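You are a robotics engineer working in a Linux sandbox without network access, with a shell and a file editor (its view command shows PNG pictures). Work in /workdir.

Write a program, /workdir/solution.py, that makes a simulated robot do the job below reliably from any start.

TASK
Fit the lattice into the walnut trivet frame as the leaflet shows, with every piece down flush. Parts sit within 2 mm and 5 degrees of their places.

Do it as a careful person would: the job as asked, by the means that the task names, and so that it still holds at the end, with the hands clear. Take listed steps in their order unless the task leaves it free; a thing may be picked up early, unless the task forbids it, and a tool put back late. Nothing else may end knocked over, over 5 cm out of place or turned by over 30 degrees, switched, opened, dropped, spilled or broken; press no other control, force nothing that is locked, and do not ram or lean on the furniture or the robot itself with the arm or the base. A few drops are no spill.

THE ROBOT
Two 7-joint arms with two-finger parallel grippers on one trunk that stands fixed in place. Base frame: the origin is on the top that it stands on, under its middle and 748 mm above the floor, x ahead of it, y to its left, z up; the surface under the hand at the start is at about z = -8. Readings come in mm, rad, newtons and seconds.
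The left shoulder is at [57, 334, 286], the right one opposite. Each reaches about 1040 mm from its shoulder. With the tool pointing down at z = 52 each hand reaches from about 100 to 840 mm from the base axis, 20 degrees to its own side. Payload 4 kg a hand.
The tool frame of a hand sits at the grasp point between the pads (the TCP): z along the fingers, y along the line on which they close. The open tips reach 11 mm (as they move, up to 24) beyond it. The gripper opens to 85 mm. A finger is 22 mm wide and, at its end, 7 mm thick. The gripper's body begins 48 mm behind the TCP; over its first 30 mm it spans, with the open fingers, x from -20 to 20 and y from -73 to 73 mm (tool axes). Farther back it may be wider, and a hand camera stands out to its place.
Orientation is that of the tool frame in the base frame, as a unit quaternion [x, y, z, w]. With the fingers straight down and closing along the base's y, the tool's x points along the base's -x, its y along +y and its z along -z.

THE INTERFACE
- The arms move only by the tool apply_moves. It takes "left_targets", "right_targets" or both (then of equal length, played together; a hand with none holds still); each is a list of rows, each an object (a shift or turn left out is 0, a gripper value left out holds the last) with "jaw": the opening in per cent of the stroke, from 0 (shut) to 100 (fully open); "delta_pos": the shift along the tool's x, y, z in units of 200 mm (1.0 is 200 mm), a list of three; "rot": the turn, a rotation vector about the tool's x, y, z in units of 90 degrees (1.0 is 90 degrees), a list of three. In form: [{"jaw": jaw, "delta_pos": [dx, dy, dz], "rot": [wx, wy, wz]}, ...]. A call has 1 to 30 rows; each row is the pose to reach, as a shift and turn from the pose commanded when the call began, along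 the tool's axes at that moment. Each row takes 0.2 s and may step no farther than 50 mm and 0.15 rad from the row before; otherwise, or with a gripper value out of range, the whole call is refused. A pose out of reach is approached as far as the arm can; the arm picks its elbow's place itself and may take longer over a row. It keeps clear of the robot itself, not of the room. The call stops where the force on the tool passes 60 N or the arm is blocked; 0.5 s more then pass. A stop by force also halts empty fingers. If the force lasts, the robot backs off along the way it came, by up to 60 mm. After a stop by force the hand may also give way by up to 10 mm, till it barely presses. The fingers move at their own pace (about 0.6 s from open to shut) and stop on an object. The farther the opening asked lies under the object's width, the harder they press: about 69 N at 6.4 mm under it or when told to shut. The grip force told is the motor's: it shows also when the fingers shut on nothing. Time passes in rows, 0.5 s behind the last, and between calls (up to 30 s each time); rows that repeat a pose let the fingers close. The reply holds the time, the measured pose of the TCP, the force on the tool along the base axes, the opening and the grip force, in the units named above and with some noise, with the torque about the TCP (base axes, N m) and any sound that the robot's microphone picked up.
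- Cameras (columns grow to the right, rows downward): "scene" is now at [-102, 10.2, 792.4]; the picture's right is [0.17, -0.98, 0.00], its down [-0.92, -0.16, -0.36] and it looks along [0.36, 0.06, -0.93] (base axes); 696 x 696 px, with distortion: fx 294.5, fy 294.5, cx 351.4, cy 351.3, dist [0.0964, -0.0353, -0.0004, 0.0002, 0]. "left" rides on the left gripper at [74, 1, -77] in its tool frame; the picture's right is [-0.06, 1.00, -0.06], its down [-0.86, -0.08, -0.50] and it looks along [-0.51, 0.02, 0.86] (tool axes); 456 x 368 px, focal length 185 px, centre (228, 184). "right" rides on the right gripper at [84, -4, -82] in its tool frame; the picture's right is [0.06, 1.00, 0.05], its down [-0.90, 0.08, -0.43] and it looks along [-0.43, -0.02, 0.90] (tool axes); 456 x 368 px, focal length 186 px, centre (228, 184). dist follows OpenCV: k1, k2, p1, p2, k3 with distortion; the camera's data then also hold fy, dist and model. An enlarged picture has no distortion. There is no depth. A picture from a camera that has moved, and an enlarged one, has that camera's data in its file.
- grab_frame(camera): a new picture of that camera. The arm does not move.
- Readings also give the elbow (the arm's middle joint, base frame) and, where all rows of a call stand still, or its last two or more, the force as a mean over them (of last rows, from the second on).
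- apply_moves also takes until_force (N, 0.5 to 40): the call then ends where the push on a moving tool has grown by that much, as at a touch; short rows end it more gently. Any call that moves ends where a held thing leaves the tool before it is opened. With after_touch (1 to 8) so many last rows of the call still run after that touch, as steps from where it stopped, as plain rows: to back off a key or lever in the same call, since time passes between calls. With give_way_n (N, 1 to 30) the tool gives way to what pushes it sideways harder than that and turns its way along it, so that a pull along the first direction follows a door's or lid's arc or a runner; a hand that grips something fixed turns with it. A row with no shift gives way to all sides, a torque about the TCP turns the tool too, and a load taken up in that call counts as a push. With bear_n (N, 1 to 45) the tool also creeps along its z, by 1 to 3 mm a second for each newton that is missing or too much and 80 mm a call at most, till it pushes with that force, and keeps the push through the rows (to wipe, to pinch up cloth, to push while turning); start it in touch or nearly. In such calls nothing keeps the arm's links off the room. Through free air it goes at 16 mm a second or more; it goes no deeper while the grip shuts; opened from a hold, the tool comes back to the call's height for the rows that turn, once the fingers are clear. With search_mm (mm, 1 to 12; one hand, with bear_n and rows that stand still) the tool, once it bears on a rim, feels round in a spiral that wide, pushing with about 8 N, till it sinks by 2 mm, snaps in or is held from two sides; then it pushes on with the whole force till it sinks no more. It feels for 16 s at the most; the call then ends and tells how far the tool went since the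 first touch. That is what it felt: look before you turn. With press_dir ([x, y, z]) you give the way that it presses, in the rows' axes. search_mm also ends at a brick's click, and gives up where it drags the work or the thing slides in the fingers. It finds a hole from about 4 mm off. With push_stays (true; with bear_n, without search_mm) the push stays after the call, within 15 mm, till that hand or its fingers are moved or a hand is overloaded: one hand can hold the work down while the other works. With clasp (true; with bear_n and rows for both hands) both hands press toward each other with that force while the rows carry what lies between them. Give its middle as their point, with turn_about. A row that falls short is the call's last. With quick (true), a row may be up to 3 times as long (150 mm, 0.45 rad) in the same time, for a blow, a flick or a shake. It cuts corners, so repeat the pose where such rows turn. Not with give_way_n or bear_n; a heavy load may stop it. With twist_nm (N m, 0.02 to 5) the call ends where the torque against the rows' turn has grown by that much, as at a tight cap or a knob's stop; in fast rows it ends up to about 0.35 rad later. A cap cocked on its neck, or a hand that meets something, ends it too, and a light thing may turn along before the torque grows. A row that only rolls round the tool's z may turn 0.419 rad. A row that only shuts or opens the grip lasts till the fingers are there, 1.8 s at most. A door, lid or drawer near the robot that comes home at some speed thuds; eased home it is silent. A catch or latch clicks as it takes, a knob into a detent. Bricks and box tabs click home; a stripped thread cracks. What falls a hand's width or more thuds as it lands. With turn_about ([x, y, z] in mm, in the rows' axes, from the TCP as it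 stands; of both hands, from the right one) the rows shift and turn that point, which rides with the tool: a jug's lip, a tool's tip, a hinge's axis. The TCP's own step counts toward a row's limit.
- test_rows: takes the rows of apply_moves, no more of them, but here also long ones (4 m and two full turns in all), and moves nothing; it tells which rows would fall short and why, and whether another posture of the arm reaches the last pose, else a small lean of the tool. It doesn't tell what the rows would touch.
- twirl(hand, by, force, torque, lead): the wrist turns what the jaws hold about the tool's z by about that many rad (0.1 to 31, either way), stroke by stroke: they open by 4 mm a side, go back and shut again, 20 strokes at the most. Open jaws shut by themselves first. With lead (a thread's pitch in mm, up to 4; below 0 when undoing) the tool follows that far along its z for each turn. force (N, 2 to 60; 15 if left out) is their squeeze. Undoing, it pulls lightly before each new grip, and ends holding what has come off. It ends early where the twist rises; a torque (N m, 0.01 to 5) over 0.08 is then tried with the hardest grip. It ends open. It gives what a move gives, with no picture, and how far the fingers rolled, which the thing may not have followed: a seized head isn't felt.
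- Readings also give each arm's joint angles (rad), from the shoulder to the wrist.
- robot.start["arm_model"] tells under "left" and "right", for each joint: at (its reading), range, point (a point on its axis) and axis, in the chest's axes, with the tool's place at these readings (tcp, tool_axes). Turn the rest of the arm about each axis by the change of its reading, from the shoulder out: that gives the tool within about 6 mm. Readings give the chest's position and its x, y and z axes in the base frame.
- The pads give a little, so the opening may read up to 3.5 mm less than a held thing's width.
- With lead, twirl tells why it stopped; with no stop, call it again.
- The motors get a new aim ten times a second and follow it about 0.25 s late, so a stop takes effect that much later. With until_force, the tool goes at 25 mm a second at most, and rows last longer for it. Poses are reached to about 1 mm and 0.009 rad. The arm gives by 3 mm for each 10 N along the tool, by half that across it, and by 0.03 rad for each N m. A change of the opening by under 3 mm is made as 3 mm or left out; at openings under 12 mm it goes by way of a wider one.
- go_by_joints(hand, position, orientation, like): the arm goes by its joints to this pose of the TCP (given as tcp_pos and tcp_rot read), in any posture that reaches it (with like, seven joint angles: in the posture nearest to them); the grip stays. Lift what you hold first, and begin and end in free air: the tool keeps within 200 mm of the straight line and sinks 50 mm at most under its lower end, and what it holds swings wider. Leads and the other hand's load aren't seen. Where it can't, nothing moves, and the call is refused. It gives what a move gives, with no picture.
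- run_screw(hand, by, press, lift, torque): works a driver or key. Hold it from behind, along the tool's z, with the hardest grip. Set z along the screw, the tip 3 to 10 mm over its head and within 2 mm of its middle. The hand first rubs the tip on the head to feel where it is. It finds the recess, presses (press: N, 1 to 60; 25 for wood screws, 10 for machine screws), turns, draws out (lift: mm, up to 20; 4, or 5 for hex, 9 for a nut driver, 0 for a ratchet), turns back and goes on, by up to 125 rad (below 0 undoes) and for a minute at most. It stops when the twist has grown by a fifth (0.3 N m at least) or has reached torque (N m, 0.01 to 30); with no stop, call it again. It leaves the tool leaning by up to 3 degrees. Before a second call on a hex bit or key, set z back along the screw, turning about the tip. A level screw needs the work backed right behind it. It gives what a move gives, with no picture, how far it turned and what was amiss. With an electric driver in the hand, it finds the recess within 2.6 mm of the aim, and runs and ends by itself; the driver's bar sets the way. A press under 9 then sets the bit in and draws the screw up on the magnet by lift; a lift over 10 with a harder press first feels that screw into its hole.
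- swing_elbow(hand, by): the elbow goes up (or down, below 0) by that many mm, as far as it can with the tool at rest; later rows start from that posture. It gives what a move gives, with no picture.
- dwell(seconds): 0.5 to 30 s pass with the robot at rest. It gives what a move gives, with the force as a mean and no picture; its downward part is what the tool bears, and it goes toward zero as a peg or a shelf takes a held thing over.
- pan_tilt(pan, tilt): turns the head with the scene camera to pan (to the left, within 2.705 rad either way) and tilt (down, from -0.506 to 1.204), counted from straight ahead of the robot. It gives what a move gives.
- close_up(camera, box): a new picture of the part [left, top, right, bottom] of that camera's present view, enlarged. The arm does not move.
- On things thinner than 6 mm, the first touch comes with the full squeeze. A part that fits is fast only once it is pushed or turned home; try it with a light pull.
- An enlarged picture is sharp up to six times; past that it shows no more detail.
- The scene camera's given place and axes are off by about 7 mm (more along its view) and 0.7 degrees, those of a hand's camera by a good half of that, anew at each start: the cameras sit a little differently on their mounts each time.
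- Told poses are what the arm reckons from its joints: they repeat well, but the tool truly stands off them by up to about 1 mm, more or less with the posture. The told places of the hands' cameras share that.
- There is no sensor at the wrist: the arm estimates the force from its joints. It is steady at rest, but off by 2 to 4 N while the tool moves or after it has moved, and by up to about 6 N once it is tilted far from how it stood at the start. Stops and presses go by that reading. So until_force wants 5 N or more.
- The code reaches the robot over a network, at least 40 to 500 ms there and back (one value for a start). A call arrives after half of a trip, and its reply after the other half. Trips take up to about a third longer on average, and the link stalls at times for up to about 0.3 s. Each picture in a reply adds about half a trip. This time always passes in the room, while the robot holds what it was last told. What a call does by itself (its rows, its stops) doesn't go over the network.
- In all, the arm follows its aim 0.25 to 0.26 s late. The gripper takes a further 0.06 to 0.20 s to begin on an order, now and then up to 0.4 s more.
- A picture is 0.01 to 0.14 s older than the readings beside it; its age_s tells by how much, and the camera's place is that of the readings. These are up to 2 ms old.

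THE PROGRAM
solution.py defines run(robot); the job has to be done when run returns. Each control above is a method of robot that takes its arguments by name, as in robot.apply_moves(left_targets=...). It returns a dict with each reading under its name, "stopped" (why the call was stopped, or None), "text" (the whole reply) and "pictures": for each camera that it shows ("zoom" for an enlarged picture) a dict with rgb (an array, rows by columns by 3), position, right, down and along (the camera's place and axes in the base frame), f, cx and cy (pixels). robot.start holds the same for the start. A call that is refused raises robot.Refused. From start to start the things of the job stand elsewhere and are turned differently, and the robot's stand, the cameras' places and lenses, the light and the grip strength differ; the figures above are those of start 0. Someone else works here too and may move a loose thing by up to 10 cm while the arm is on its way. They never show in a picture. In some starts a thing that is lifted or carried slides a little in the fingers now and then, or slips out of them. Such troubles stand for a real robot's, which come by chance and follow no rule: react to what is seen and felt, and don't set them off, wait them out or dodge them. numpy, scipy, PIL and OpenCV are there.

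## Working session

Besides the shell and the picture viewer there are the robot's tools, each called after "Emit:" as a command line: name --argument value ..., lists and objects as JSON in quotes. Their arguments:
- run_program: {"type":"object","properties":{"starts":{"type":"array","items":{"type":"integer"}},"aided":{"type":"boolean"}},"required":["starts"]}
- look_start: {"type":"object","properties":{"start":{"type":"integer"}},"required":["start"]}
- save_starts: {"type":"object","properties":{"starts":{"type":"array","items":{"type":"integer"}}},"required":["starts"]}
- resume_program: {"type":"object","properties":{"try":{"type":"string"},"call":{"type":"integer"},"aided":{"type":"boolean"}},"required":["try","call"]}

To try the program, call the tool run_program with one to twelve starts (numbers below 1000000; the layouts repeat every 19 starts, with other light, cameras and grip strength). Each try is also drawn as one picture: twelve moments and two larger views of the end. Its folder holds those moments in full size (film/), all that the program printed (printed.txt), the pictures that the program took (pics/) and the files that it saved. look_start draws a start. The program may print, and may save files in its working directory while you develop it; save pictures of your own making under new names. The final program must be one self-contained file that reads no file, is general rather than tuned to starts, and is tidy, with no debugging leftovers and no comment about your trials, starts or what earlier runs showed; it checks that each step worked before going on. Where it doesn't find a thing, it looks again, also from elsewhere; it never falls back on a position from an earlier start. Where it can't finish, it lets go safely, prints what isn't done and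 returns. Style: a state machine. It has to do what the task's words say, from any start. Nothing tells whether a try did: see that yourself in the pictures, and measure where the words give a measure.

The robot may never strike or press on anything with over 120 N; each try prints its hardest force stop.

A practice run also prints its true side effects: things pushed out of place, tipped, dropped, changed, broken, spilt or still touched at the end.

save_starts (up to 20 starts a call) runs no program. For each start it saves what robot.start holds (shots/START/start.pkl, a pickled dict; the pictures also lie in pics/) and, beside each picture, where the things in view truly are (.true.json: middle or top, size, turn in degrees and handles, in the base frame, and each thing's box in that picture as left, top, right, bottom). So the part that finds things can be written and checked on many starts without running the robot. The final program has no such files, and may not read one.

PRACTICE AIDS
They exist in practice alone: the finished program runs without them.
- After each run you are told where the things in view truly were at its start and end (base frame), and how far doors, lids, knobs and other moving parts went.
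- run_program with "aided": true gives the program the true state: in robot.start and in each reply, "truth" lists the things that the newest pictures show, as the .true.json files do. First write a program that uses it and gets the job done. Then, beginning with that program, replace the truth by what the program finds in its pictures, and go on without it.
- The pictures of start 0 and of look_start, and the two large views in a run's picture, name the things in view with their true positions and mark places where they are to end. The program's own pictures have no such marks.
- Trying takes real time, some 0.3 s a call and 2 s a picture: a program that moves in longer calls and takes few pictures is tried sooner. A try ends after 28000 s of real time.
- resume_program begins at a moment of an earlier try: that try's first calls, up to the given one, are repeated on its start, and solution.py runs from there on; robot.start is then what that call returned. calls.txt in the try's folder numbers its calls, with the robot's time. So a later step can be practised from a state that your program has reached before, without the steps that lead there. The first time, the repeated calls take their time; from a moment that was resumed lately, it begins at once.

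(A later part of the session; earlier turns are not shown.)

View /workdir/pics/m.png

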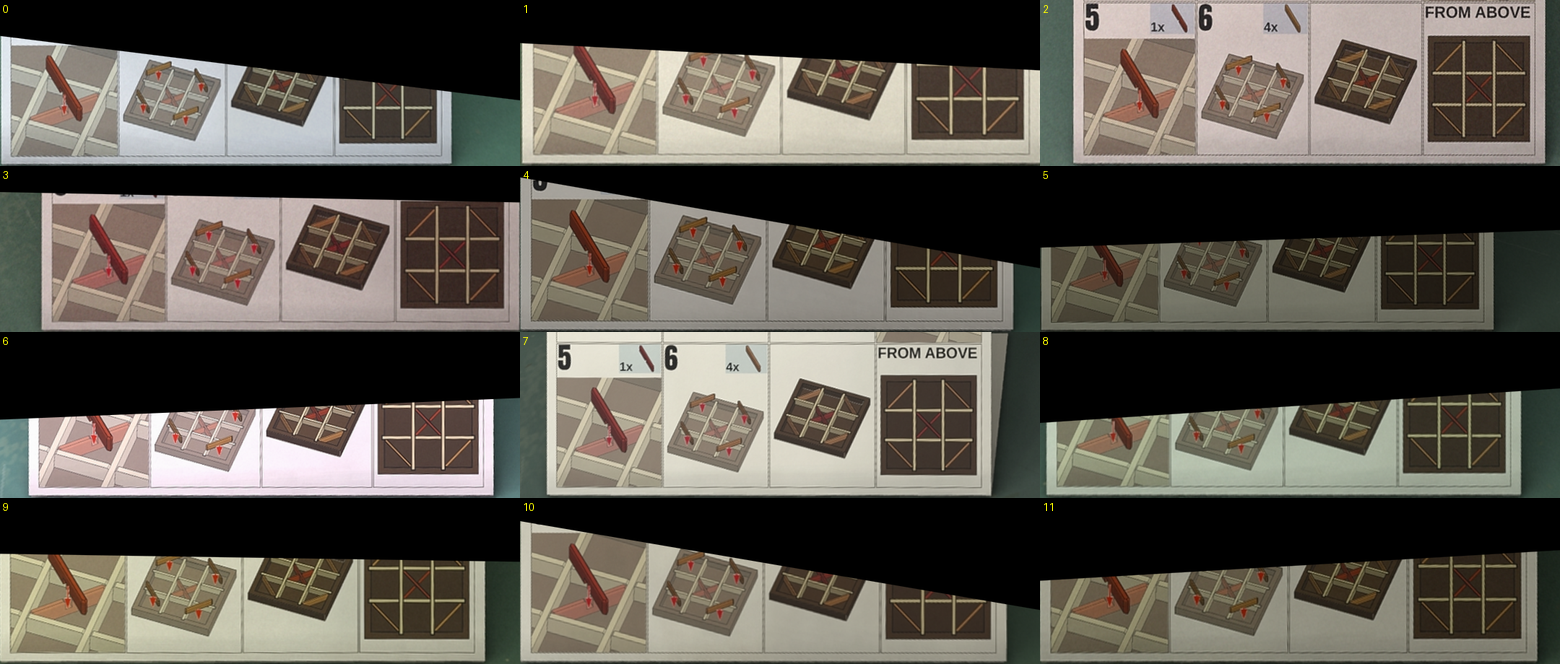

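```bash
cd /workdir && ls . src dev runs && wc -l src/* && cat src/00_head.py src/10_kin.py src/15_shapes.py
```

```text
.:
dev
pics
runs
shots
solution.py
src
start0

dev:
basic.py
cal.pkl
collect.py
gt.pkl
lib.py
mont.py
t1.py
t2.py
t3.py
t4.py
t5.py
t6.py

runs:
002_start0
004_start0
005_start0
006_start0
007_start3
007_start8
008_start0
008_start1
008_start2
008_start22
008_start23
008_start27
008_start3
008_start4
008_start5
008_start6
008_start7
008_start8
009_start0

src:
00_head.py
10_kin.py
15_shapes.py
17_robot.py
20_view.py
25_fit.py
30_survey.py
   62 src/00_head.py
   64 src/10_kin.py
  160 src/15_shapes.py
   72 src/17_robot.py
  104 src/20_view.py
  237 src/25_fit.py
  249 src/30_survey.py
  948 total
"""Fits the lattice into the walnut trivet frame, in the order that the leaflet shows."""

import functools
import itertools
from dataclasses import dataclass, field, replace

import cv2
import numpy as np
from scipy import ndimage
from scipy.spatial import ConvexHull
from scipy.spatial.transform import Rotation

HANDS = ("left", "right")
OTHER = {"left": "right", "right": "left"}
SIDE = {"left": 1.0, "right": -1.0}
EX, EY, EZ = np.eye(3)


# ---------------------------------------------------------------- poses (4 x 4 matrices, mm)

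def rot(vector):
    return Rotation.from_rotvec(vector).as_matrix()


def rotvec(matrix):
    return Rotation.from_matrix(matrix[..., :3, :3]).as_rotvec()


def pose(position=(0.0, 0.0, 0.0), axes=None):
    out = np.eye(4)
    out[:3, 3] = position
    if axes is not None:
        out[:3, :3] = axes
    return out


def turn(vector):
    return pose(axes=rot(vector))


def inv(a):
    return pose(-a[:3, :3].T @ a[:3, 3], a[:3, :3].T)


def apply(a, points):
    return np.asarray(points) @ a[:3, :3].T + a[:3, 3]


def unit(v):
    return v / np.maximum(np.linalg.norm(v, axis=-1, keepdims=True), 1e-9)


def gap(a, b):
    """Distance (mm) and angle (degrees) between two poses."""
    return np.linalg.norm(a[:3, 3] - b[:3, 3]), np.degrees(np.linalg.norm(rotvec(inv(a) @ b)))


FINGERS_DOWN = turn(np.pi * EY)


def tool_down(position, yaw):
    return pose(position) @ turn(yaw * EZ) @ FINGERS_DOWN
# ---------------------------------------------------------------- arm kinematics

class Kinematics:
    """Forward and inverse kinematics of one arm, for many postures at once."""

    def __init__(self, start, hand):
        model = start["arm_model"][hand]
        chest = pose(start["chest position"], np.array(start["chest axes"]).T)
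        self.at = np.array(model["at"])
        self.limits = np.array(model["range"])
        self.points = apply(chest, model["point"])
        self.axes = unit(np.array(model["axis"]) @ chest[:3, :3].T)
        self.tool = pose(start[hand + "_tcp_pos"], Rotation.from_quat(start[hand + "_tcp_rot"]).as_matrix())
        self.cross = np.array([np.cross(np.eye(3), axis) for axis in self.axes])

    def forward(self, q):
        """Tool poses, and each joint's point and axis."""
        q = np.atleast_2d(q) - self.at
        r, t = np.tile(np.eye(3), (len(q), 1, 1)), np.zeros((len(q), 3))
        points, axes = [], []
        for angle, point, axis, k in zip(q.T[:, :, None, None], self.points, self.axes, self.cross):
            points.append(r @ point + t)
            axes.append(r @ axis)
            r = r @ (np.eye(3) + np.sin(angle) * k + (1 - np.cos(angle)) * (k @ k))
            t = points[-1] - r @ point
        tools = np.tile(np.eye(4), (len(q), 1, 1))
        tools[:, :3, :3], tools[:, :3, 3] = r, t
        return tools @ self.tool, np.stack(points, 1), np.stack(axes, 1)

    def solve(self, tools, seeds, hold_roll=False):
        """Postures near the seeds that reach the tool poses, and which of them do."""
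        q = np.array(np.broadcast_to(seeds, (len(tools), 7)), float)
        miss = np.full(len(q), np.inf)
        for _ in range(25):
            busy = np.flatnonzero(miss > 0.2)
            if not len(busy):
                break
            now, points, axes = self.forward(q[busy])
            twist = rotvec(tools[busy, :3, :3] @ now[:, :3, :3].transpose(0, 2, 1))
            error = np.concatenate([tools[busy, :3, 3] - now[:, :3, 3], 300 * twist], 1)
            miss[busy] = np.linalg.norm(error, axis=1)
            jac = np.concatenate([np.cross(axes, now[:, None, :3, 3] - points), 300 * axes], 2)
            if hold_roll:
                jac[:, 2] = 0
            normal = jac.transpose(0, 2, 1) @ jac + 100 * np.eye(6)
            step = (jac @ np.linalg.solve(normal, error[..., None]))[..., 0]
            q[busy] += step / np.maximum(1, np.abs(step).max(1, keepdims=True) / 0.5)
        q = (q + np.pi) % (2 * np.pi) - np.pi
        return q, (miss < 1) & (self.slack(q) > 0.02)

    def slack(self, q):
        return np.minimum(q - self.limits[:, 0], self.limits[:, 1] - q).min(-1)

    def postures(self, tools, roll):
        """Elbow-up postures for the tool poses, with the upper arm rolled as given."""
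        wrist = tools @ np.append(apply(inv(self.tool), self.points[5]), 1)
        out = wrist[:, :3] - self.points[0]
        seeds = np.tile([0, 0.5, roll, 1.7, 0, 1.0, 0], (len(tools), 1))
        reached = self.forward(seeds[0])[1][0, 5] - self.points[0]
        seeds[:, 0] = self.axes[0, 2] * (np.arctan2(out[:, 1], out[:, 0]) - np.arctan2(reached[1], reached[0]))
        rest = self.forward(seeds)[0][:, :3, :3].transpose(0, 2, 1) @ tools[:, :3, :3]
        spin = np.arctan2(rest[:, 1, 0] - rest[:, 0, 1], rest[:, 0, 0] + rest[:, 1, 1])
        seeds[:, 6] = spin * (self.axes[6] @ self.tool[:3, 2])
        return self.solve(tools, seeds, hold_roll=True)
# ---------------------------------------------------------------- shapes

def block(x, y, z):
    """Corners of a box; a single number stands for plus and minus that."""
    return np.array(list(itertools.product(*[s if np.ndim(s) else (-s, s) for s in (x, y, z)])), float)


def quarter(points, k):
    return points @ rot(k * np.pi / 2 * EZ).T


class Shape:
    """A union of convex pieces, with points along the edges that a picture can show."""

    def __init__(self, pieces, spacing=None):
        self.pieces = [np.asarray(piece, float) for piece in pieces]
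        self.corners = np.concatenate(self.pieces)
        self.half = np.ptp(self.corners, axis=0) / 2
        faces = [np.unique(ConvexHull(piece).equations.round(5) + 0.0, axis=0) for piece in self.pieces]
        self.planes = np.array([np.resize(face, (max(map(len, faces)), 4)) for face in faces])
        if spacing:
            edges = [edge for piece, face in zip(self.pieces, faces) for edge in self.edges_of(piece, face, spacing)]
            self.points, self.tangents, self.normals = (np.concatenate(column) for column in zip(*edges))

    def edges_of(self, piece, faces, spacing):
        on = np.abs(piece @ faces[:, :3].T + faces[:, 3]) < 0.02
        for i, j in itertools.combinations(range(len(faces)), 2):
            ends, normals = piece[on[:, i] & on[:, j]], faces[[i, j], :3]
            if len(ends) < 2 or normals[0] @ normals[1] > 0.99:
                continue
            tangent = unit(np.cross(*normals))
            a, b = ends[np.argmin(ends @ tangent)], ends[np.argmax(ends @ tangent)]
            length = np.linalg.norm(b - a)
            if length < 2.5:
                continue
            count = max(2, round(length / spacing))
            points = a + np.outer((np.arange(count) + 0.5) / count, b - a)
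            real = np.ones(count, bool)
            for normal, other in (normals, normals[::-1]):
                beyond = points + 0.3 * unit(other - (other @ normal) * normal)
                real &= (self.distance(beyond - 0.03 * normal) > 0) | (self.distance(beyond + 0.03 * normal) < 0)
            yield points[real], np.tile(tangent, (real.sum(), 1)), np.tile(normals, (real.sum(), 1, 1))

    def distance(self, points):
        """A lower bound of the points' distances from the shape, below zero inside it."""
        sides = points.reshape(-1, 3) @ self.planes[..., :3].transpose(1, 2, 0) + self.planes[..., 3].T[:, None]
        return sides.max(0).min(-1).reshape(points.shape[:-1])

    def hides(self, points, eye, grown=-0.15):
        """Which points have the shape between them and the eye."""
        normals, offsets = self.planes[..., :3].transpose(1, 2, 0), self.planes[..., 3].T[:, None] - grown
        near, far = points @ normals + offsets, eye[None] @ normals + offsets
        cut = near / np.where(near == far, 1e-9, near - far)
        enter = np.where(near > 0, np.where(far > 0, 2.0, cut), 0.0).max(0)
        leave = np.where((near <= 0) & (far > 0), cut, 1.0).min(0)
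        return (enter < leave).any(-1)


@dataclass(eq=False)
class Body:
    shape: Shape
    pose: np.ndarray
    kind: str = ""

    @property
    def centre(self):
        return self.pose[:3, 3]

    def corners(self, margin=0.0):
        low, high = self.shape.corners.min(0) - margin, self.shape.corners.max(0) + margin
        return apply(self.pose, block(*zip(low, high)))

    def distance(self, points):
        return self.shape.distance(apply(inv(self.pose), points))

    def hides(self, points, eye, grown=-0.15):
        back = inv(self.pose)
        return self.shape.hides(apply(back, points), apply(back, eye), grown)

    def at(self, new_pose):
        return Body(self.shape, new_pose, self.kind)

    def paint(self, view, image, value):
        for piece in self.shape.pieces:
            pixels, depth = view.project(apply(self.pose, piece))
            if depth.min() > 5:
                cv2.fillConvexPoly(image, cv2.convexHull(np.int32(pixels * 8)), value, shift=3)


def bevelled(x, y, z, bevel, sides):
    """A box whose top edges at the given ends (low x, high x) are bevelled."""
    top = (x[0] + bevel * sides[0], x[1] - bevel * sides[1])
    return np.concatenate([block(x, y, (z[0], z[1] - bevel)), block(top, y, (z[1],))])


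class Kit:
    """The kit's proportions. Its size is measured on the frame, whose origin is the middle of its rim."""

    HEIGHT, THICK, PITCH = 19.0, 6.0, 62.0
    OUTER, INNER, FRAME_HEIGHT = 104.0, 90.0, 24.0
    BOARD, BOARD_HEIGHT = 128.0, 12.0
    STRIP, BRACE, SLOT, BEVEL = 95.0, 39.0, 3.3, 1.2
    TAPER, TAPER_HEIGHT = 1.0, 2.3

    def __init__(self, scale):
        self.scale = scale
        self.height, self.thick = self.HEIGHT * scale, self.THICK * scale
        self.rim_height = (self.FRAME_HEIGHT + self.BOARD_HEIGHT) * scale
        self.frame = self.shape(self.frame_pieces(), 6.0)
        self.jig = self.shape(self.frame_pieces() + self.jig_pieces(), 8.0)
        self.parts = {"strip": self.shape(self.strip_pieces(), 6.0),
                      "red": self.shape(self.notched_brace_pieces(), 4.0),
                      "cherry": self.shape([np.concatenate([self.brace_end(1), self.brace_end(-1)])], 4.0)}
        self.holders = [self.shape(self.holder_pieces(100, (-70, 70), 8, (-75, -25, 25, 75)), 10.0),
                        self.shape(self.holder_pieces(80, (-77, -27, 27, 77), 5, (-55, 0, 55)), 10.0)]

    def shape(self, pieces, spacing=None):
        return Shape([piece * self.scale for piece in pieces], spacing)

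    def slotted(self, end, y, z):
        near, far = self.PITCH / 2 - self.SLOT, self.PITCH / 2 + self.SLOT
        spans = (((-end, -far), (0, 1)), ((-near, near), (1, 1)), ((far, end), (1, 0)))
        return [bevelled(x, y, z, self.BEVEL, sides) for x, sides in spans]

    def frame_pieces(self):
        wall, back = (-self.HEIGHT, 0), self.STRIP + 0.7
        side = [block(self.OUTER, (back, self.OUTER), wall)] + self.slotted(back, (self.INNER, back), wall)
        floor = block(self.OUTER, self.OUTER, (-self.FRAME_HEIGHT, -self.HEIGHT))
        return [floor] + [quarter(piece, k) for k in range(4) for piece in side]

    def jig_pieces(self):
        top = -self.FRAME_HEIGHT
        cleat = block(60, (self.OUTER + 1, self.OUTER + 21), (top, top + 10))
        return [block(self.BOARD, self.BOARD, (top - self.BOARD_HEIGHT, top))] + [quarter(cleat, k) for k in range(4)]

    def strip_pieces(self):
        lower = block(self.STRIP, self.THICK / 2, (-self.HEIGHT / 2, 0))
        return [lower] + self.slotted(self.STRIP, self.THICK / 2, (0, self.HEIGHT / 2))

    def brace_end(self, sign):
        """Corners of a brace's pointed end, which is bevelled above and below."""
        corners = []
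        for inset, z in ((0, self.HEIGHT / 2 - self.TAPER_HEIGHT), (self.TAPER, self.HEIGHT / 2)):
            tip, half = self.BRACE - inset * np.sqrt(2), self.THICK / 2 - inset
            corners += [block((sign * tip,), (0,), z), block((sign * (tip - half),), half, z)]
        return np.concatenate(corners)

    def notched_brace_pieces(self):
        half, top = self.THICK / 2, self.HEIGHT / 2
        keel = np.concatenate([block(self.SLOT, half, (self.TAPER_HEIGHT - top, 0)), block(self.SLOT, half - self.TAPER, (-top,))])
        cheek = np.concatenate([self.brace_end(1), block((self.SLOT,), half, top - self.TAPER_HEIGHT),
                                block((self.SLOT,), half - self.TAPER, (-top,)),
                                block((self.SLOT + self.BEVEL,), half - self.TAPER, (top,))])
        return [keel, cheek, cheek * (-1, 1, 1)]

    @staticmethod
    def holder_pieces(depth, ribs, width, slots):
        cuts = [-depth] + [slot + side for slot in slots for side in (-3.5, 3.5)] + [depth]
        return [block(105, depth, (0, 9))] + [block((rib - width, rib + width), span, (9, 16))
                                              for rib in ribs for span in zip(cuts[::2], cuts[1::2])]
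```

```bash
cd /workdir && cat src/17_robot.py src/20_view.py src/25_fit.py
```

```text
# ---------------------------------------------------------------- the robot's own bulk

@dataclass(eq=False)
class Balls:
    centres: np.ndarray
    radii: np.ndarray

    def distance(self, points):
        flat = points.reshape(-1, 3)
        squares = (flat ** 2).sum(1)[:, None] - 2 * flat @ self.centres.T + (self.centres ** 2).sum(1)
        return (np.sqrt(np.abs(squares)) - self.radii).min(1).reshape(points.shape[:-1])

    def hides(self, points, eye):
        rays, centres = points - eye, self.centres - eye
        along = np.clip(unit(rays) @ centres.T, 0, np.linalg.norm(rays, axis=1)[:, None])
        return (np.linalg.norm(along[..., None] * unit(rays)[:, None] - centres, axis=2) < self.radii).any(1)

    def paint(self, view, image, value):
        directions = unit(block((-1, -0.4, 0.4, 1), (-1, -0.4, 0.4, 1), (-1, -0.4, 0.4, 1)))
        for centre, radius in zip(self.centres, self.radii):
            pixels, depth = view.project(centre + radius * directions)
            if depth.min() > 5:
                cv2.fillConvexPoly(image, cv2.convexHull(np.int32(pixels)), value)


MAST = Body(Shape([block(62, 62, (-20, 85)), block((-112, 88), 28, (82, 108)),
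                   np.concatenate([block(24, 24, (100,)), block((-170, -120), 24, (780,))])]), np.eye(4), "mast")
ARM_FEET = Body(Shape([block((4, 116), (side * 274, side * 386), (-20, 3)) for side in (1, -1)]), np.eye(4), "foot")
FULL_OPENING = 85.0
PAD_HALF = 11.0


def tip_reach(opening):
    """How far the finger tips stand beyond the TCP."""
    return np.sqrt(57.0 ** 2 - ((opening - 12) / 2) ** 2) - 33.0


@functools.lru_cache(maxsize=None)
def hand_shape(opening):
    y, z = opening / 2, tip_reach(opening)
    finger = [block(PAD_HALF, (y, y + 7), (z - 38, z)), block(8, (y + 7, y + 13.5), (z - 38, z - 6)),
              np.concatenate([block(14, (y + 1, y + 18), (z - 35,)), block(20, (y + 1, y + 35), (z - 46,)),
                              block(20, (8, 67 + 0.07 * opening), (-76, -60))])]
    body = [block(22, 36, (-80, -48)), block((-52, 40), 43, (-170, -76)), block((40, 88), 48, (-170, -128)),
            np.concatenate([block((92, 108), 18, (-112, -88)), block((40,), 8, (-125, -108))])]
    return Shape(finger + [piece * (1, -1, 1) for piece in finger] + body)


@functools.lru_cache(maxsize=None)
def hand_points(opening):
    """Points on the hand and its camera, close-set near the finger tips."""
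    y, z = opening / 2, tip_reach(opening)
    across = tuple(np.linspace(-1, 1, 5))
    finger = np.concatenate([block(across, (y, y + 3.5, y + 7), (z, z - 12)) * (PAD_HALF, 1, 1),
                             block((-8, 0, 8), (y + 13.5,), (z - 6, z - 20))])
    camera = block((62, 100), 18, (-76,))
    return np.concatenate([finger, finger * (1, -1, 1), hand_shape(opening).corners, camera])


def arm_balls(joints, tools):
    """Centres and radii of balls that cover an arm down to the hand, for many postures."""
    foot, wrist_end = joints[:, 0] - 120 * EZ, tools[:, :3, 3] - 195 * tools[:, :3, 2]
    links = ((foot, joints[:, 1], (52, 52, 52, 52, 55, 62, 72)), (joints[:, 1], joints[:, 3], (72, 70, 62, 54, 52, 54, 62, 68, 70)),
             (joints[:, 3], joints[:, 5], (70, 64, 54, 46, 46, 52, 58)), (joints[:, 5], wrist_end, (58, 54, 46, 42)))
    centres = [a + (b - a) * t for a, b, radii in links for t in np.linspace(0, 1, len(radii))]
    return np.stack(centres, 1), np.concatenate([radii for _, _, radii in links]).astype(float)


def arm_bulk(kinematics, q, opening, tool=None):
    tools, joints, _ = kinematics.forward(q)
    centres, radii = arm_balls(joints, tools)
    return [Balls(centres[0], radii), Body(hand_shape(round(opening)), tools[0] if tool is None else tool, "hand")]
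# ---------------------------------------------------------------- pictures

@dataclass(eq=False)
class View:
    """A pinhole picture. told is the camera's pose as read, pose the corrected one."""
    camera: str
    told: np.ndarray
    pose: np.ndarray
    f: float
    centre: np.ndarray
    rgb: np.ndarray
    blockers: list = field(default_factory=list)

    def project(self, points):
        """Pixels and depths."""
        local = (np.asarray(points) - self.pose[:3, 3]) @ self.pose[:3, :3]
        depth = np.maximum(local[..., 2], 1.0)
        return self.f * local[..., :2] / depth[..., None] + self.centre, depth

    def on_level(self, pixels, z):
        """Where the pixels' rays meet the height z."""
        flat = (np.asarray(pixels, float) - self.centre) / self.f
        rays = flat @ self.pose[:3, :2].T + self.pose[:3, 2]
        return self.pose[:3, 3] + rays * ((z - self.pose[2, 3]) / np.minimum(rays[..., 2], -1e-3))[..., None]

    def shows(self, pixels, margin=3):
        return ((pixels >= margin) & (pixels < np.array(self.rgb.shape[1::-1]) - 1 - margin)).all(-1)


class Camera:
    """Takes enlarged pictures of a place, joined from several where one is too coarse."""

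    MAX_ZOOM = 6.0

    def __init__(self, robot, name):
        picture = robot.start["pictures"][name]
        self.robot, self.name = robot, name
        self.size = np.array(picture["rgb"].shape[1::-1], float)
        self.f, self.centre = picture["f"], np.array([picture["cx"], picture["cy"]])
        self.radial = picture.get("dist", (0, 0))[:2]
        self.correction = np.eye(4)

    @staticmethod
    def pose_of(picture):
        axes = np.array([picture["right"], picture["down"], picture["along"]]).T
        return pose(picture["position"], Rotation.from_matrix(axes).as_matrix())

    @staticmethod
    def centre_of(picture):
        return np.array([picture["cx"], picture["cy"]]) - 0.5

    def pixels(self, flat):
        r2 = np.minimum((flat ** 2).sum(-1, keepdims=True), 2.0)
        return self.f * flat * (1 + self.radial[0] * r2 + self.radial[1] * r2 ** 2) + self.centre

    def tile(self, low, high):
        corners = self.pixels(np.array(list(itertools.product(*zip(low, high)))))
        box = np.clip([corners.min(0), corners.max(0)], 0, self.size)
        return self.robot.close_up(camera=self.name, box=box.ravel().tolist())["pictures"]["zoom"]

    def look(self, told, points, grain):
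        """A view that holds the points, at about grain mm a pixel."""
        local = apply(inv(told @ self.correction), points)
        depth = np.maximum(local[:, 2], 30.0)
        flat = local[:, :2] / depth[:, None]
        first, last = -self.centre / self.f, (self.size - self.centre) / self.f
        least = self.size / self.f / self.MAX_ZOOM
        low, high = np.clip(flat.min(0), first, last), np.clip(flat.max(0), first, last)
        span = np.maximum(high - low, least)
        low = np.clip((low + high - span) / 2, first, last - span)
        f = min(np.median(depth) / grain, self.MAX_ZOOM * self.f)
        count = np.maximum(np.round(span * f / self.size + 0.2), 1).astype(int)
        step, lap = span / count, 0.02 * (count.max() > 1)
        tiles = [self.tile(low + step * (np.array(i) - lap), low + step * (np.array(i) + 1 + lap))
                 for i in np.ndindex(*count)]
        rgb, f, centre = tiles[0]["rgb"], tiles[0]["f"], self.centre_of(tiles[0])
        if len(tiles) > 1:
            centre = -low * f - 3
            rgb = self.join(tiles, f, centre, (span * f).astype(int) - 6)
        told = self.pose_of(tiles[0])
        return View(self.name, told, told @ self.correction, f, centre, np.ascontiguousarray(rgb, np.uint8))

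    def join(self, tiles, f, centre, size):
        """Blends tiles into one picture, evening out their exposures where they overlap."""
        total = np.zeros((size[1], size[0], 3), np.float32)
        weight = np.zeros((size[1], size[0], 1), np.float32)
        for tile in tiles:
            k = f / tile["f"]
            origin = centre - k * self.centre_of(tile)
            low = np.maximum(np.ceil(origin), 0).astype(int)
            high = np.minimum(origin + k * (self.size - 1) + 1, size).astype(int)
            rgb = cv2.warpAffine(np.float32(tile["rgb"]), np.c_[k * np.eye(2), origin - low], tuple(high - low),
                                 flags=cv2.INTER_CUBIC, borderMode=cv2.BORDER_REPLICATE)
            area = np.s_[low[1]:high[1], low[0]:high[0]]
            shared = weight[area][..., 0] > 0
            if shared.any():
                before = total[area][shared] / weight[area][shared]
                rgb *= np.clip(np.median((before + 1) / (np.abs(rgb[shared]) + 1), axis=0), 0.6, 1.6)
            ramps = [np.minimum(np.arange(n) + 1, n - np.arange(n)).clip(0, 30) for n in rgb.shape[:2]]
            feather = np.float32(np.outer(*ramps))[..., None]
            total[area] += rgb * feather
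            weight[area] += feather
        total /= np.maximum(weight, 1e-6)
        return np.clip(total * min(1.0, 255 / max(np.percentile(total[::8, ::8], 99.8), 1)), 0, 255)
# ---------------------------------------------------------------- fitting shapes to pictures

CONTRAST = np.float32([[0.33, 0.33, 0.33], [1.2, -1.2, 0.0], [0.4, 0.4, -0.8]]).T


class Outline:
    """The edge points of a body that one view shows, and the picture's edges near them."""

    def __init__(self, view, body, others=()):
        self.view, shape = view, body.shape
        eye, points = view.pose[:3, 3], apply(body.pose, shape.points)
        rays = unit(apply(inv(body.pose), eye) - shape.points)
        facing = np.einsum("nkj,nj->nk", shape.normals, rays)
        seen = (facing.max(1) > 0.08) & (np.abs((shape.tangents * rays).sum(1)) < 0.9)
        seen = np.flatnonzero(seen & view.shows(view.project(points)[0], 5))
        seen = seen[~body.hides(points[seen], eye)]
        for other in (*others, *view.blockers):
            seen = seen[~other.hides(points[seen] + 2.5 * unit(eye - points[seen]), eye)]
        self.points, self.tangents = shape.points[seen], shape.tangents[seen]
        self.outer = facing[seen].min(1) <= 0.08

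    def place(self, body_pose, scale=1.0):
        self.world = apply(body_pose, self.points * scale)
        self.pixels, self.depth = self.view.project(self.world)
        along = unit(self.view.project(self.world + self.tangents @ body_pose[:3, :3].T)[0] - self.pixels)
        self.along, self.across = along, along[:, ::-1] * (1, -1)
        self.grain = np.median(self.depth) / self.view.f

    def strengths(self, reach):
        """Offsets (pixels) across the edges, and the picture's contrast at each of them."""
        step = max(0.7, reach / self.grain / 24)
        offsets = step * np.arange(-(n := int(max(reach / self.grain, 2.0) / step) + 4), n + 1)
        line = self.pixels[:, None] + offsets[None, :, None] * self.across[:, None]
        colours = sum(np.float32(cv2.remap(self.view.rgb, np.float32(line + t * self.along[:, None]), None,
                                           cv2.INTER_LINEAR, borderMode=cv2.BORDER_REPLICATE))
                      for t in np.linspace(-1, 1, 5) * max(2.0, 0.8 / self.grain))
        slope = ndimage.gaussian_filter1d(colours, 1.1, axis=1, order=1)
        slope /= ndimage.uniform_filter1d(colours, 15, axis=1) + 75
        return offsets[3:-3], 4 * np.linalg.norm(slope @ CONTRAST, axis=2)[:, 3:-3]

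    def align(self, reach, angle=0.0):
        """Aims at the shift and turn of the whole outline that meets the most edges."""
        offsets, strength = self.strengths(1.5 * reach)
        strength = np.pad(np.sqrt(np.minimum(strength, 0.5)), ((0, 0), (1, 1)), "mean")
        radial = self.pixels - self.pixels.mean(0)
        lever = radial[:, 0] * self.across[:, 1] - radial[:, 1] * self.across[:, 0]
        shifts = offsets[np.abs(offsets) <= max(reach / self.grain, 1.5)]
        turns = np.linspace(-angle, angle, 9 if angle else 1)
        moves = np.array(list(itertools.product(shifts, shifts, turns))) @ np.c_[self.across, lever].T
        index = np.clip(np.rint((moves - offsets[0]) / (offsets[1] - offsets[0])) + 1, 0, len(offsets) + 1)
        best = strength[np.arange(len(lever)), index.astype(int)].sum(1).argmax()
        self.targets, self.trust = self.pixels + moves[best][:, None] * self.across, np.ones(len(lever))

    def snap(self, reach):
        """Aims each point at the clearest edge near it."""
        offsets, strength = self.strengths(reach)
        before, here, after = strength[:, :-2], strength[:, 1:-1], strength[:, 2:]
        merit = np.where((here > before) & (here >= after), np.sqrt(here), 0)
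        best = (merit * np.exp(-(offsets[1:-1] / offsets[-1]) ** 2)).argmax(1)
        before, here, after, merit = (a[np.arange(len(best)), best] for a in (before, here, after, merit))
        fine = np.clip(0.5 * (after - before) / np.maximum(2 * here - before - after, 1e-6), -0.5, 0.5)
        self.targets = self.pixels + (offsets[best + 1] + fine * (offsets[1] - offsets[0]))[:, None] * self.across
        self.trust = np.clip((merit ** 2 - 0.03) / 0.15, 0, 1)

    def errors(self):
        """How far (mm) each point is from its aim, and how that changes as the point moves."""
        flat = (self.pixels - self.view.centre) / self.view.f
        slope = np.c_[self.across, -(self.across * flat).sum(1)] @ self.view.pose[:3, :3].T
        return ((self.targets - self.pixels) * self.across).sum(1) * self.depth / self.view.f, slope

    def support(self):
        """For each point, how well (0 to 1) an edge of the picture bears it out."""
        self.snap(1.5)
        return self.trust * np.exp(-(self.errors()[0] / (0.45 + 0.6 * self.grain)) ** 2)


def nudge(twist):
    return pose(twist[:3], rot(twist[3:6]))


def spread(mm, degrees):
    return np.r_[np.broadcast_to(mm, 3), np.radians(np.broadcast_to(degrees, 3))]


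def twist_slopes(frame, points, slope):
    return np.c_[slope @ frame[:3, :3], np.cross(points - frame[:3, 3], slope) @ frame[:3, :3]]


FIXED = spread(1e-3, 1e-4)


class Fit:
    """Moves a body, the views and the cameras' mounts, each within its doubt, till the edges agree."""

    def __init__(self, body, views, doubt, others=(), view_doubt=spread(0.3, 0.04), mount_doubt=FIXED,
                 scale_doubt=1e-6):
        self.start, self.body, self.others = body, body, others
        self.origins = [view.pose for view in views]
        self.views = [replace(view) for view in views]
        self.cameras = sorted({view.camera for view in views})
        view_doubts = np.broadcast_to(view_doubt, (len(views), 6)).ravel()
        self.doubt = np.r_[doubt, scale_doubt, view_doubts, np.tile(mount_doubt, len(self.cameras))]
        self.x = np.zeros(len(self.doubt))
        self.trace()

    def view_slots(self, view):
        own = 7 + 6 * self.views.index(view)
        mount = 7 + 6 * (len(self.views) + self.cameras.index(view.camera))
        return np.arange(own, own + 6), np.arange(mount, mount + 6)

    def mount(self, camera):
        return nudge(self.x[7 + 6 * (len(self.views) + self.cameras.index(camera)):])

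    def trace(self):
        outlines = [Outline(view, self.body, self.others) for view in self.views]
        self.outlines = [outline for outline in outlines if len(outline.points) >= 6]
        self.update()

    def update(self):
        self.body, self.scale = self.start.at(self.start.pose @ nudge(self.x)), 1 + self.x[6]
        for view, origin in zip(self.views, self.origins):
            own, mount = self.view_slots(view)
            view.pose = origin @ nudge(self.x[own] + self.x[mount])
        for outline in self.outlines:
            outline.place(self.body.pose, self.scale)

    def solve(self, tolerance):
        matrix, vector = np.diag(self.doubt ** -2), -self.x * self.doubt ** -2
        for outline in self.outlines:
            error, slope = outline.errors()
            eye = -twist_slopes(outline.view.pose, outline.world, slope)
            size = (slope * (outline.world - self.body.centre)).sum(1)
            jac = np.c_[twist_slopes(self.body.pose, outline.world, slope), size, eye, eye]
            slots = np.concatenate([np.arange(7), *self.view_slots(outline.view)])
            weight = outline.trust * np.where(outline.outer, 1.0, 0.4) / (0.2 + outline.grain) ** 2
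            weight /= (1 + (error / max(tolerance, 0.8 * outline.grain)) ** 2) ** 2
            matrix[np.ix_(slots, slots)] += jac.T @ (jac * weight[:, None])
            vector[slots] += jac.T @ (error * weight)
        self.x += np.linalg.solve(matrix, vector)
        self.matrix = matrix
        self.update()

    def align(self, reach, degrees=0.0):
        for outline in self.outlines:
            outline.align(reach, np.radians(degrees))
        for tolerance in (100.0, reach, reach / 2):
            self.solve(tolerance)
        self.trace()
        return self

    def follow(self, view_poses):
        """Takes the edges from where each view, registered by itself, has the body."""
        for outline in self.outlines:
            registered = replace(outline.view, pose=view_poses[self.views.index(outline.view)])
            outline.targets, outline.trust = registered.project(outline.world)[0], np.ones(len(outline.world))
        for tolerance in (100.0, 100.0, 10.0):
            self.solve(tolerance)
        self.trace()
        return self

    def refine(self, *reaches):
        for reach in reaches:
            for outline in self.outlines:
                outline.snap(reach)
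            for share in (1.0, 0.6, 0.4):
                self.solve(reach * share)
        return self

    def supports(self):
        """For each view that shows the body, the share of its outline that the picture bears out."""
        return [np.average(o.support(), weights=np.where(o.outer, 1.0, 0.2)) for o in self.outlines]

    def support(self):
        return float(np.average(self.supports(), weights=[len(o.points) for o in self.outlines])) \
            if self.outlines else 0.0


def register(view, body, reach, others=()):
    """The best fit of a view to a body, from starts at several distances."""
    fits = []
    step = 0.012 * (body.centre - view.pose[:3, 3])
    for k in (0, 1, -1, 2, -2, 3, -3, 4, -4, 5, -5)[:11 if reach > 5 else 3]:
        start = body.at(pose(k * step) @ body.pose)
        fit = Fit(start, [view], spread(15, (1, 1, 5)), others, view_doubt=FIXED)
        fit.align(reach, min(3.0, reach / 4)).refine(3, 2, 1.2, 0.8, 0.6)
        fits.append((fit.support(), body.pose @ inv(fit.body.pose) @ view.pose))
        if fits[-1][0] > 0.68:
            break
    return max(fits, key=lambda item: item[0])


class Plan:
    """A top view of the work area; rows run along the base's y, columns along its x."""

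    LOW, HIGH = np.array([-180.0, -860.0]), np.array([820.0, 860.0])

    def __init__(self, grain):
        self.grain = grain
        self.size = tuple(((self.HIGH - self.LOW) / grain).astype(int).tolist())

    def warp(self, view, image, z, outside=0):
        lens = np.array([[view.f, 0, view.centre[0]], [0, view.f, view.centre[1]], [0, 0, 1]])
        level = np.array([[self.grain, 0, self.LOW[0]], [0, self.grain, self.LOW[1]], [0, 0, z], [0, 0, 1]])
        return cv2.warpPerspective(image, lens @ inv(view.pose)[:3] @ level, self.size,
                                   flags=cv2.INTER_LINEAR | cv2.WARP_INVERSE_MAP, borderValue=outside)

    def place(self, column, row):
        return self.LOW + self.grain * np.stack([column, row], -1)

    def match(self, image, pattern, radius, yaws, method=cv2.TM_CCOEFF_NORMED):
        """Score, place and yaw at which pattern(x, y) fits the top view best."""
        n = int(radius / self.grain)
        y, x = np.mgrid[-n:n + 1, -n:n + 1] * self.grain
        found = []
        for yaw in yaws:
            c, s = np.cos(yaw), np.sin(yaw)
            scores = cv2.matchTemplate(image, np.float32(pattern(c * x + s * y, c * y - s * x)), method)
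            _, score, _, (column, row) = cv2.minMaxLoc(scores)
            found.append((score, self.place(column + n, row + n), yaw))
        return max(found, key=lambda item: item[0])


def find_frame(view):
    """The frame's rough pose and size: a dark square in a rim of light wood. None if it isn't in view."""
    plan, rim = Plan(3.0), Kit.FRAME_HEIGHT + Kit.BOARD_HEIGHT
    rgb = np.float32(plan.warp(view, cv2.blur(view.rgb, (3, 3)), Kit.BOARD_HEIGHT))
    warmth = np.clip(rgb[..., 0] - rgb[..., 2], 0, 70) + np.random.default_rng(0).random(rgb.shape[:2], np.float32)
    found = []
    for scale in (0.91, 0.955, 1.0, 1.045, 1.09):
        def pattern(x, y):
            return np.interp(np.maximum(abs(x), abs(y)) / scale,
                             (Kit.OUTER, Kit.OUTER + 4, Kit.BOARD - 2, Kit.BOARD + 2), (0.3, 1, 1, 0))
        found.append((*plan.match(warmth, pattern, 165, np.radians(np.arange(-135, -45, 3))), scale))
    score, place, yaw, scale = max(found, key=lambda item: item[0])
    if score < 0.4:
        return None
    return pose((*place, rim * scale - 6)) @ turn(yaw * EZ), scale
```

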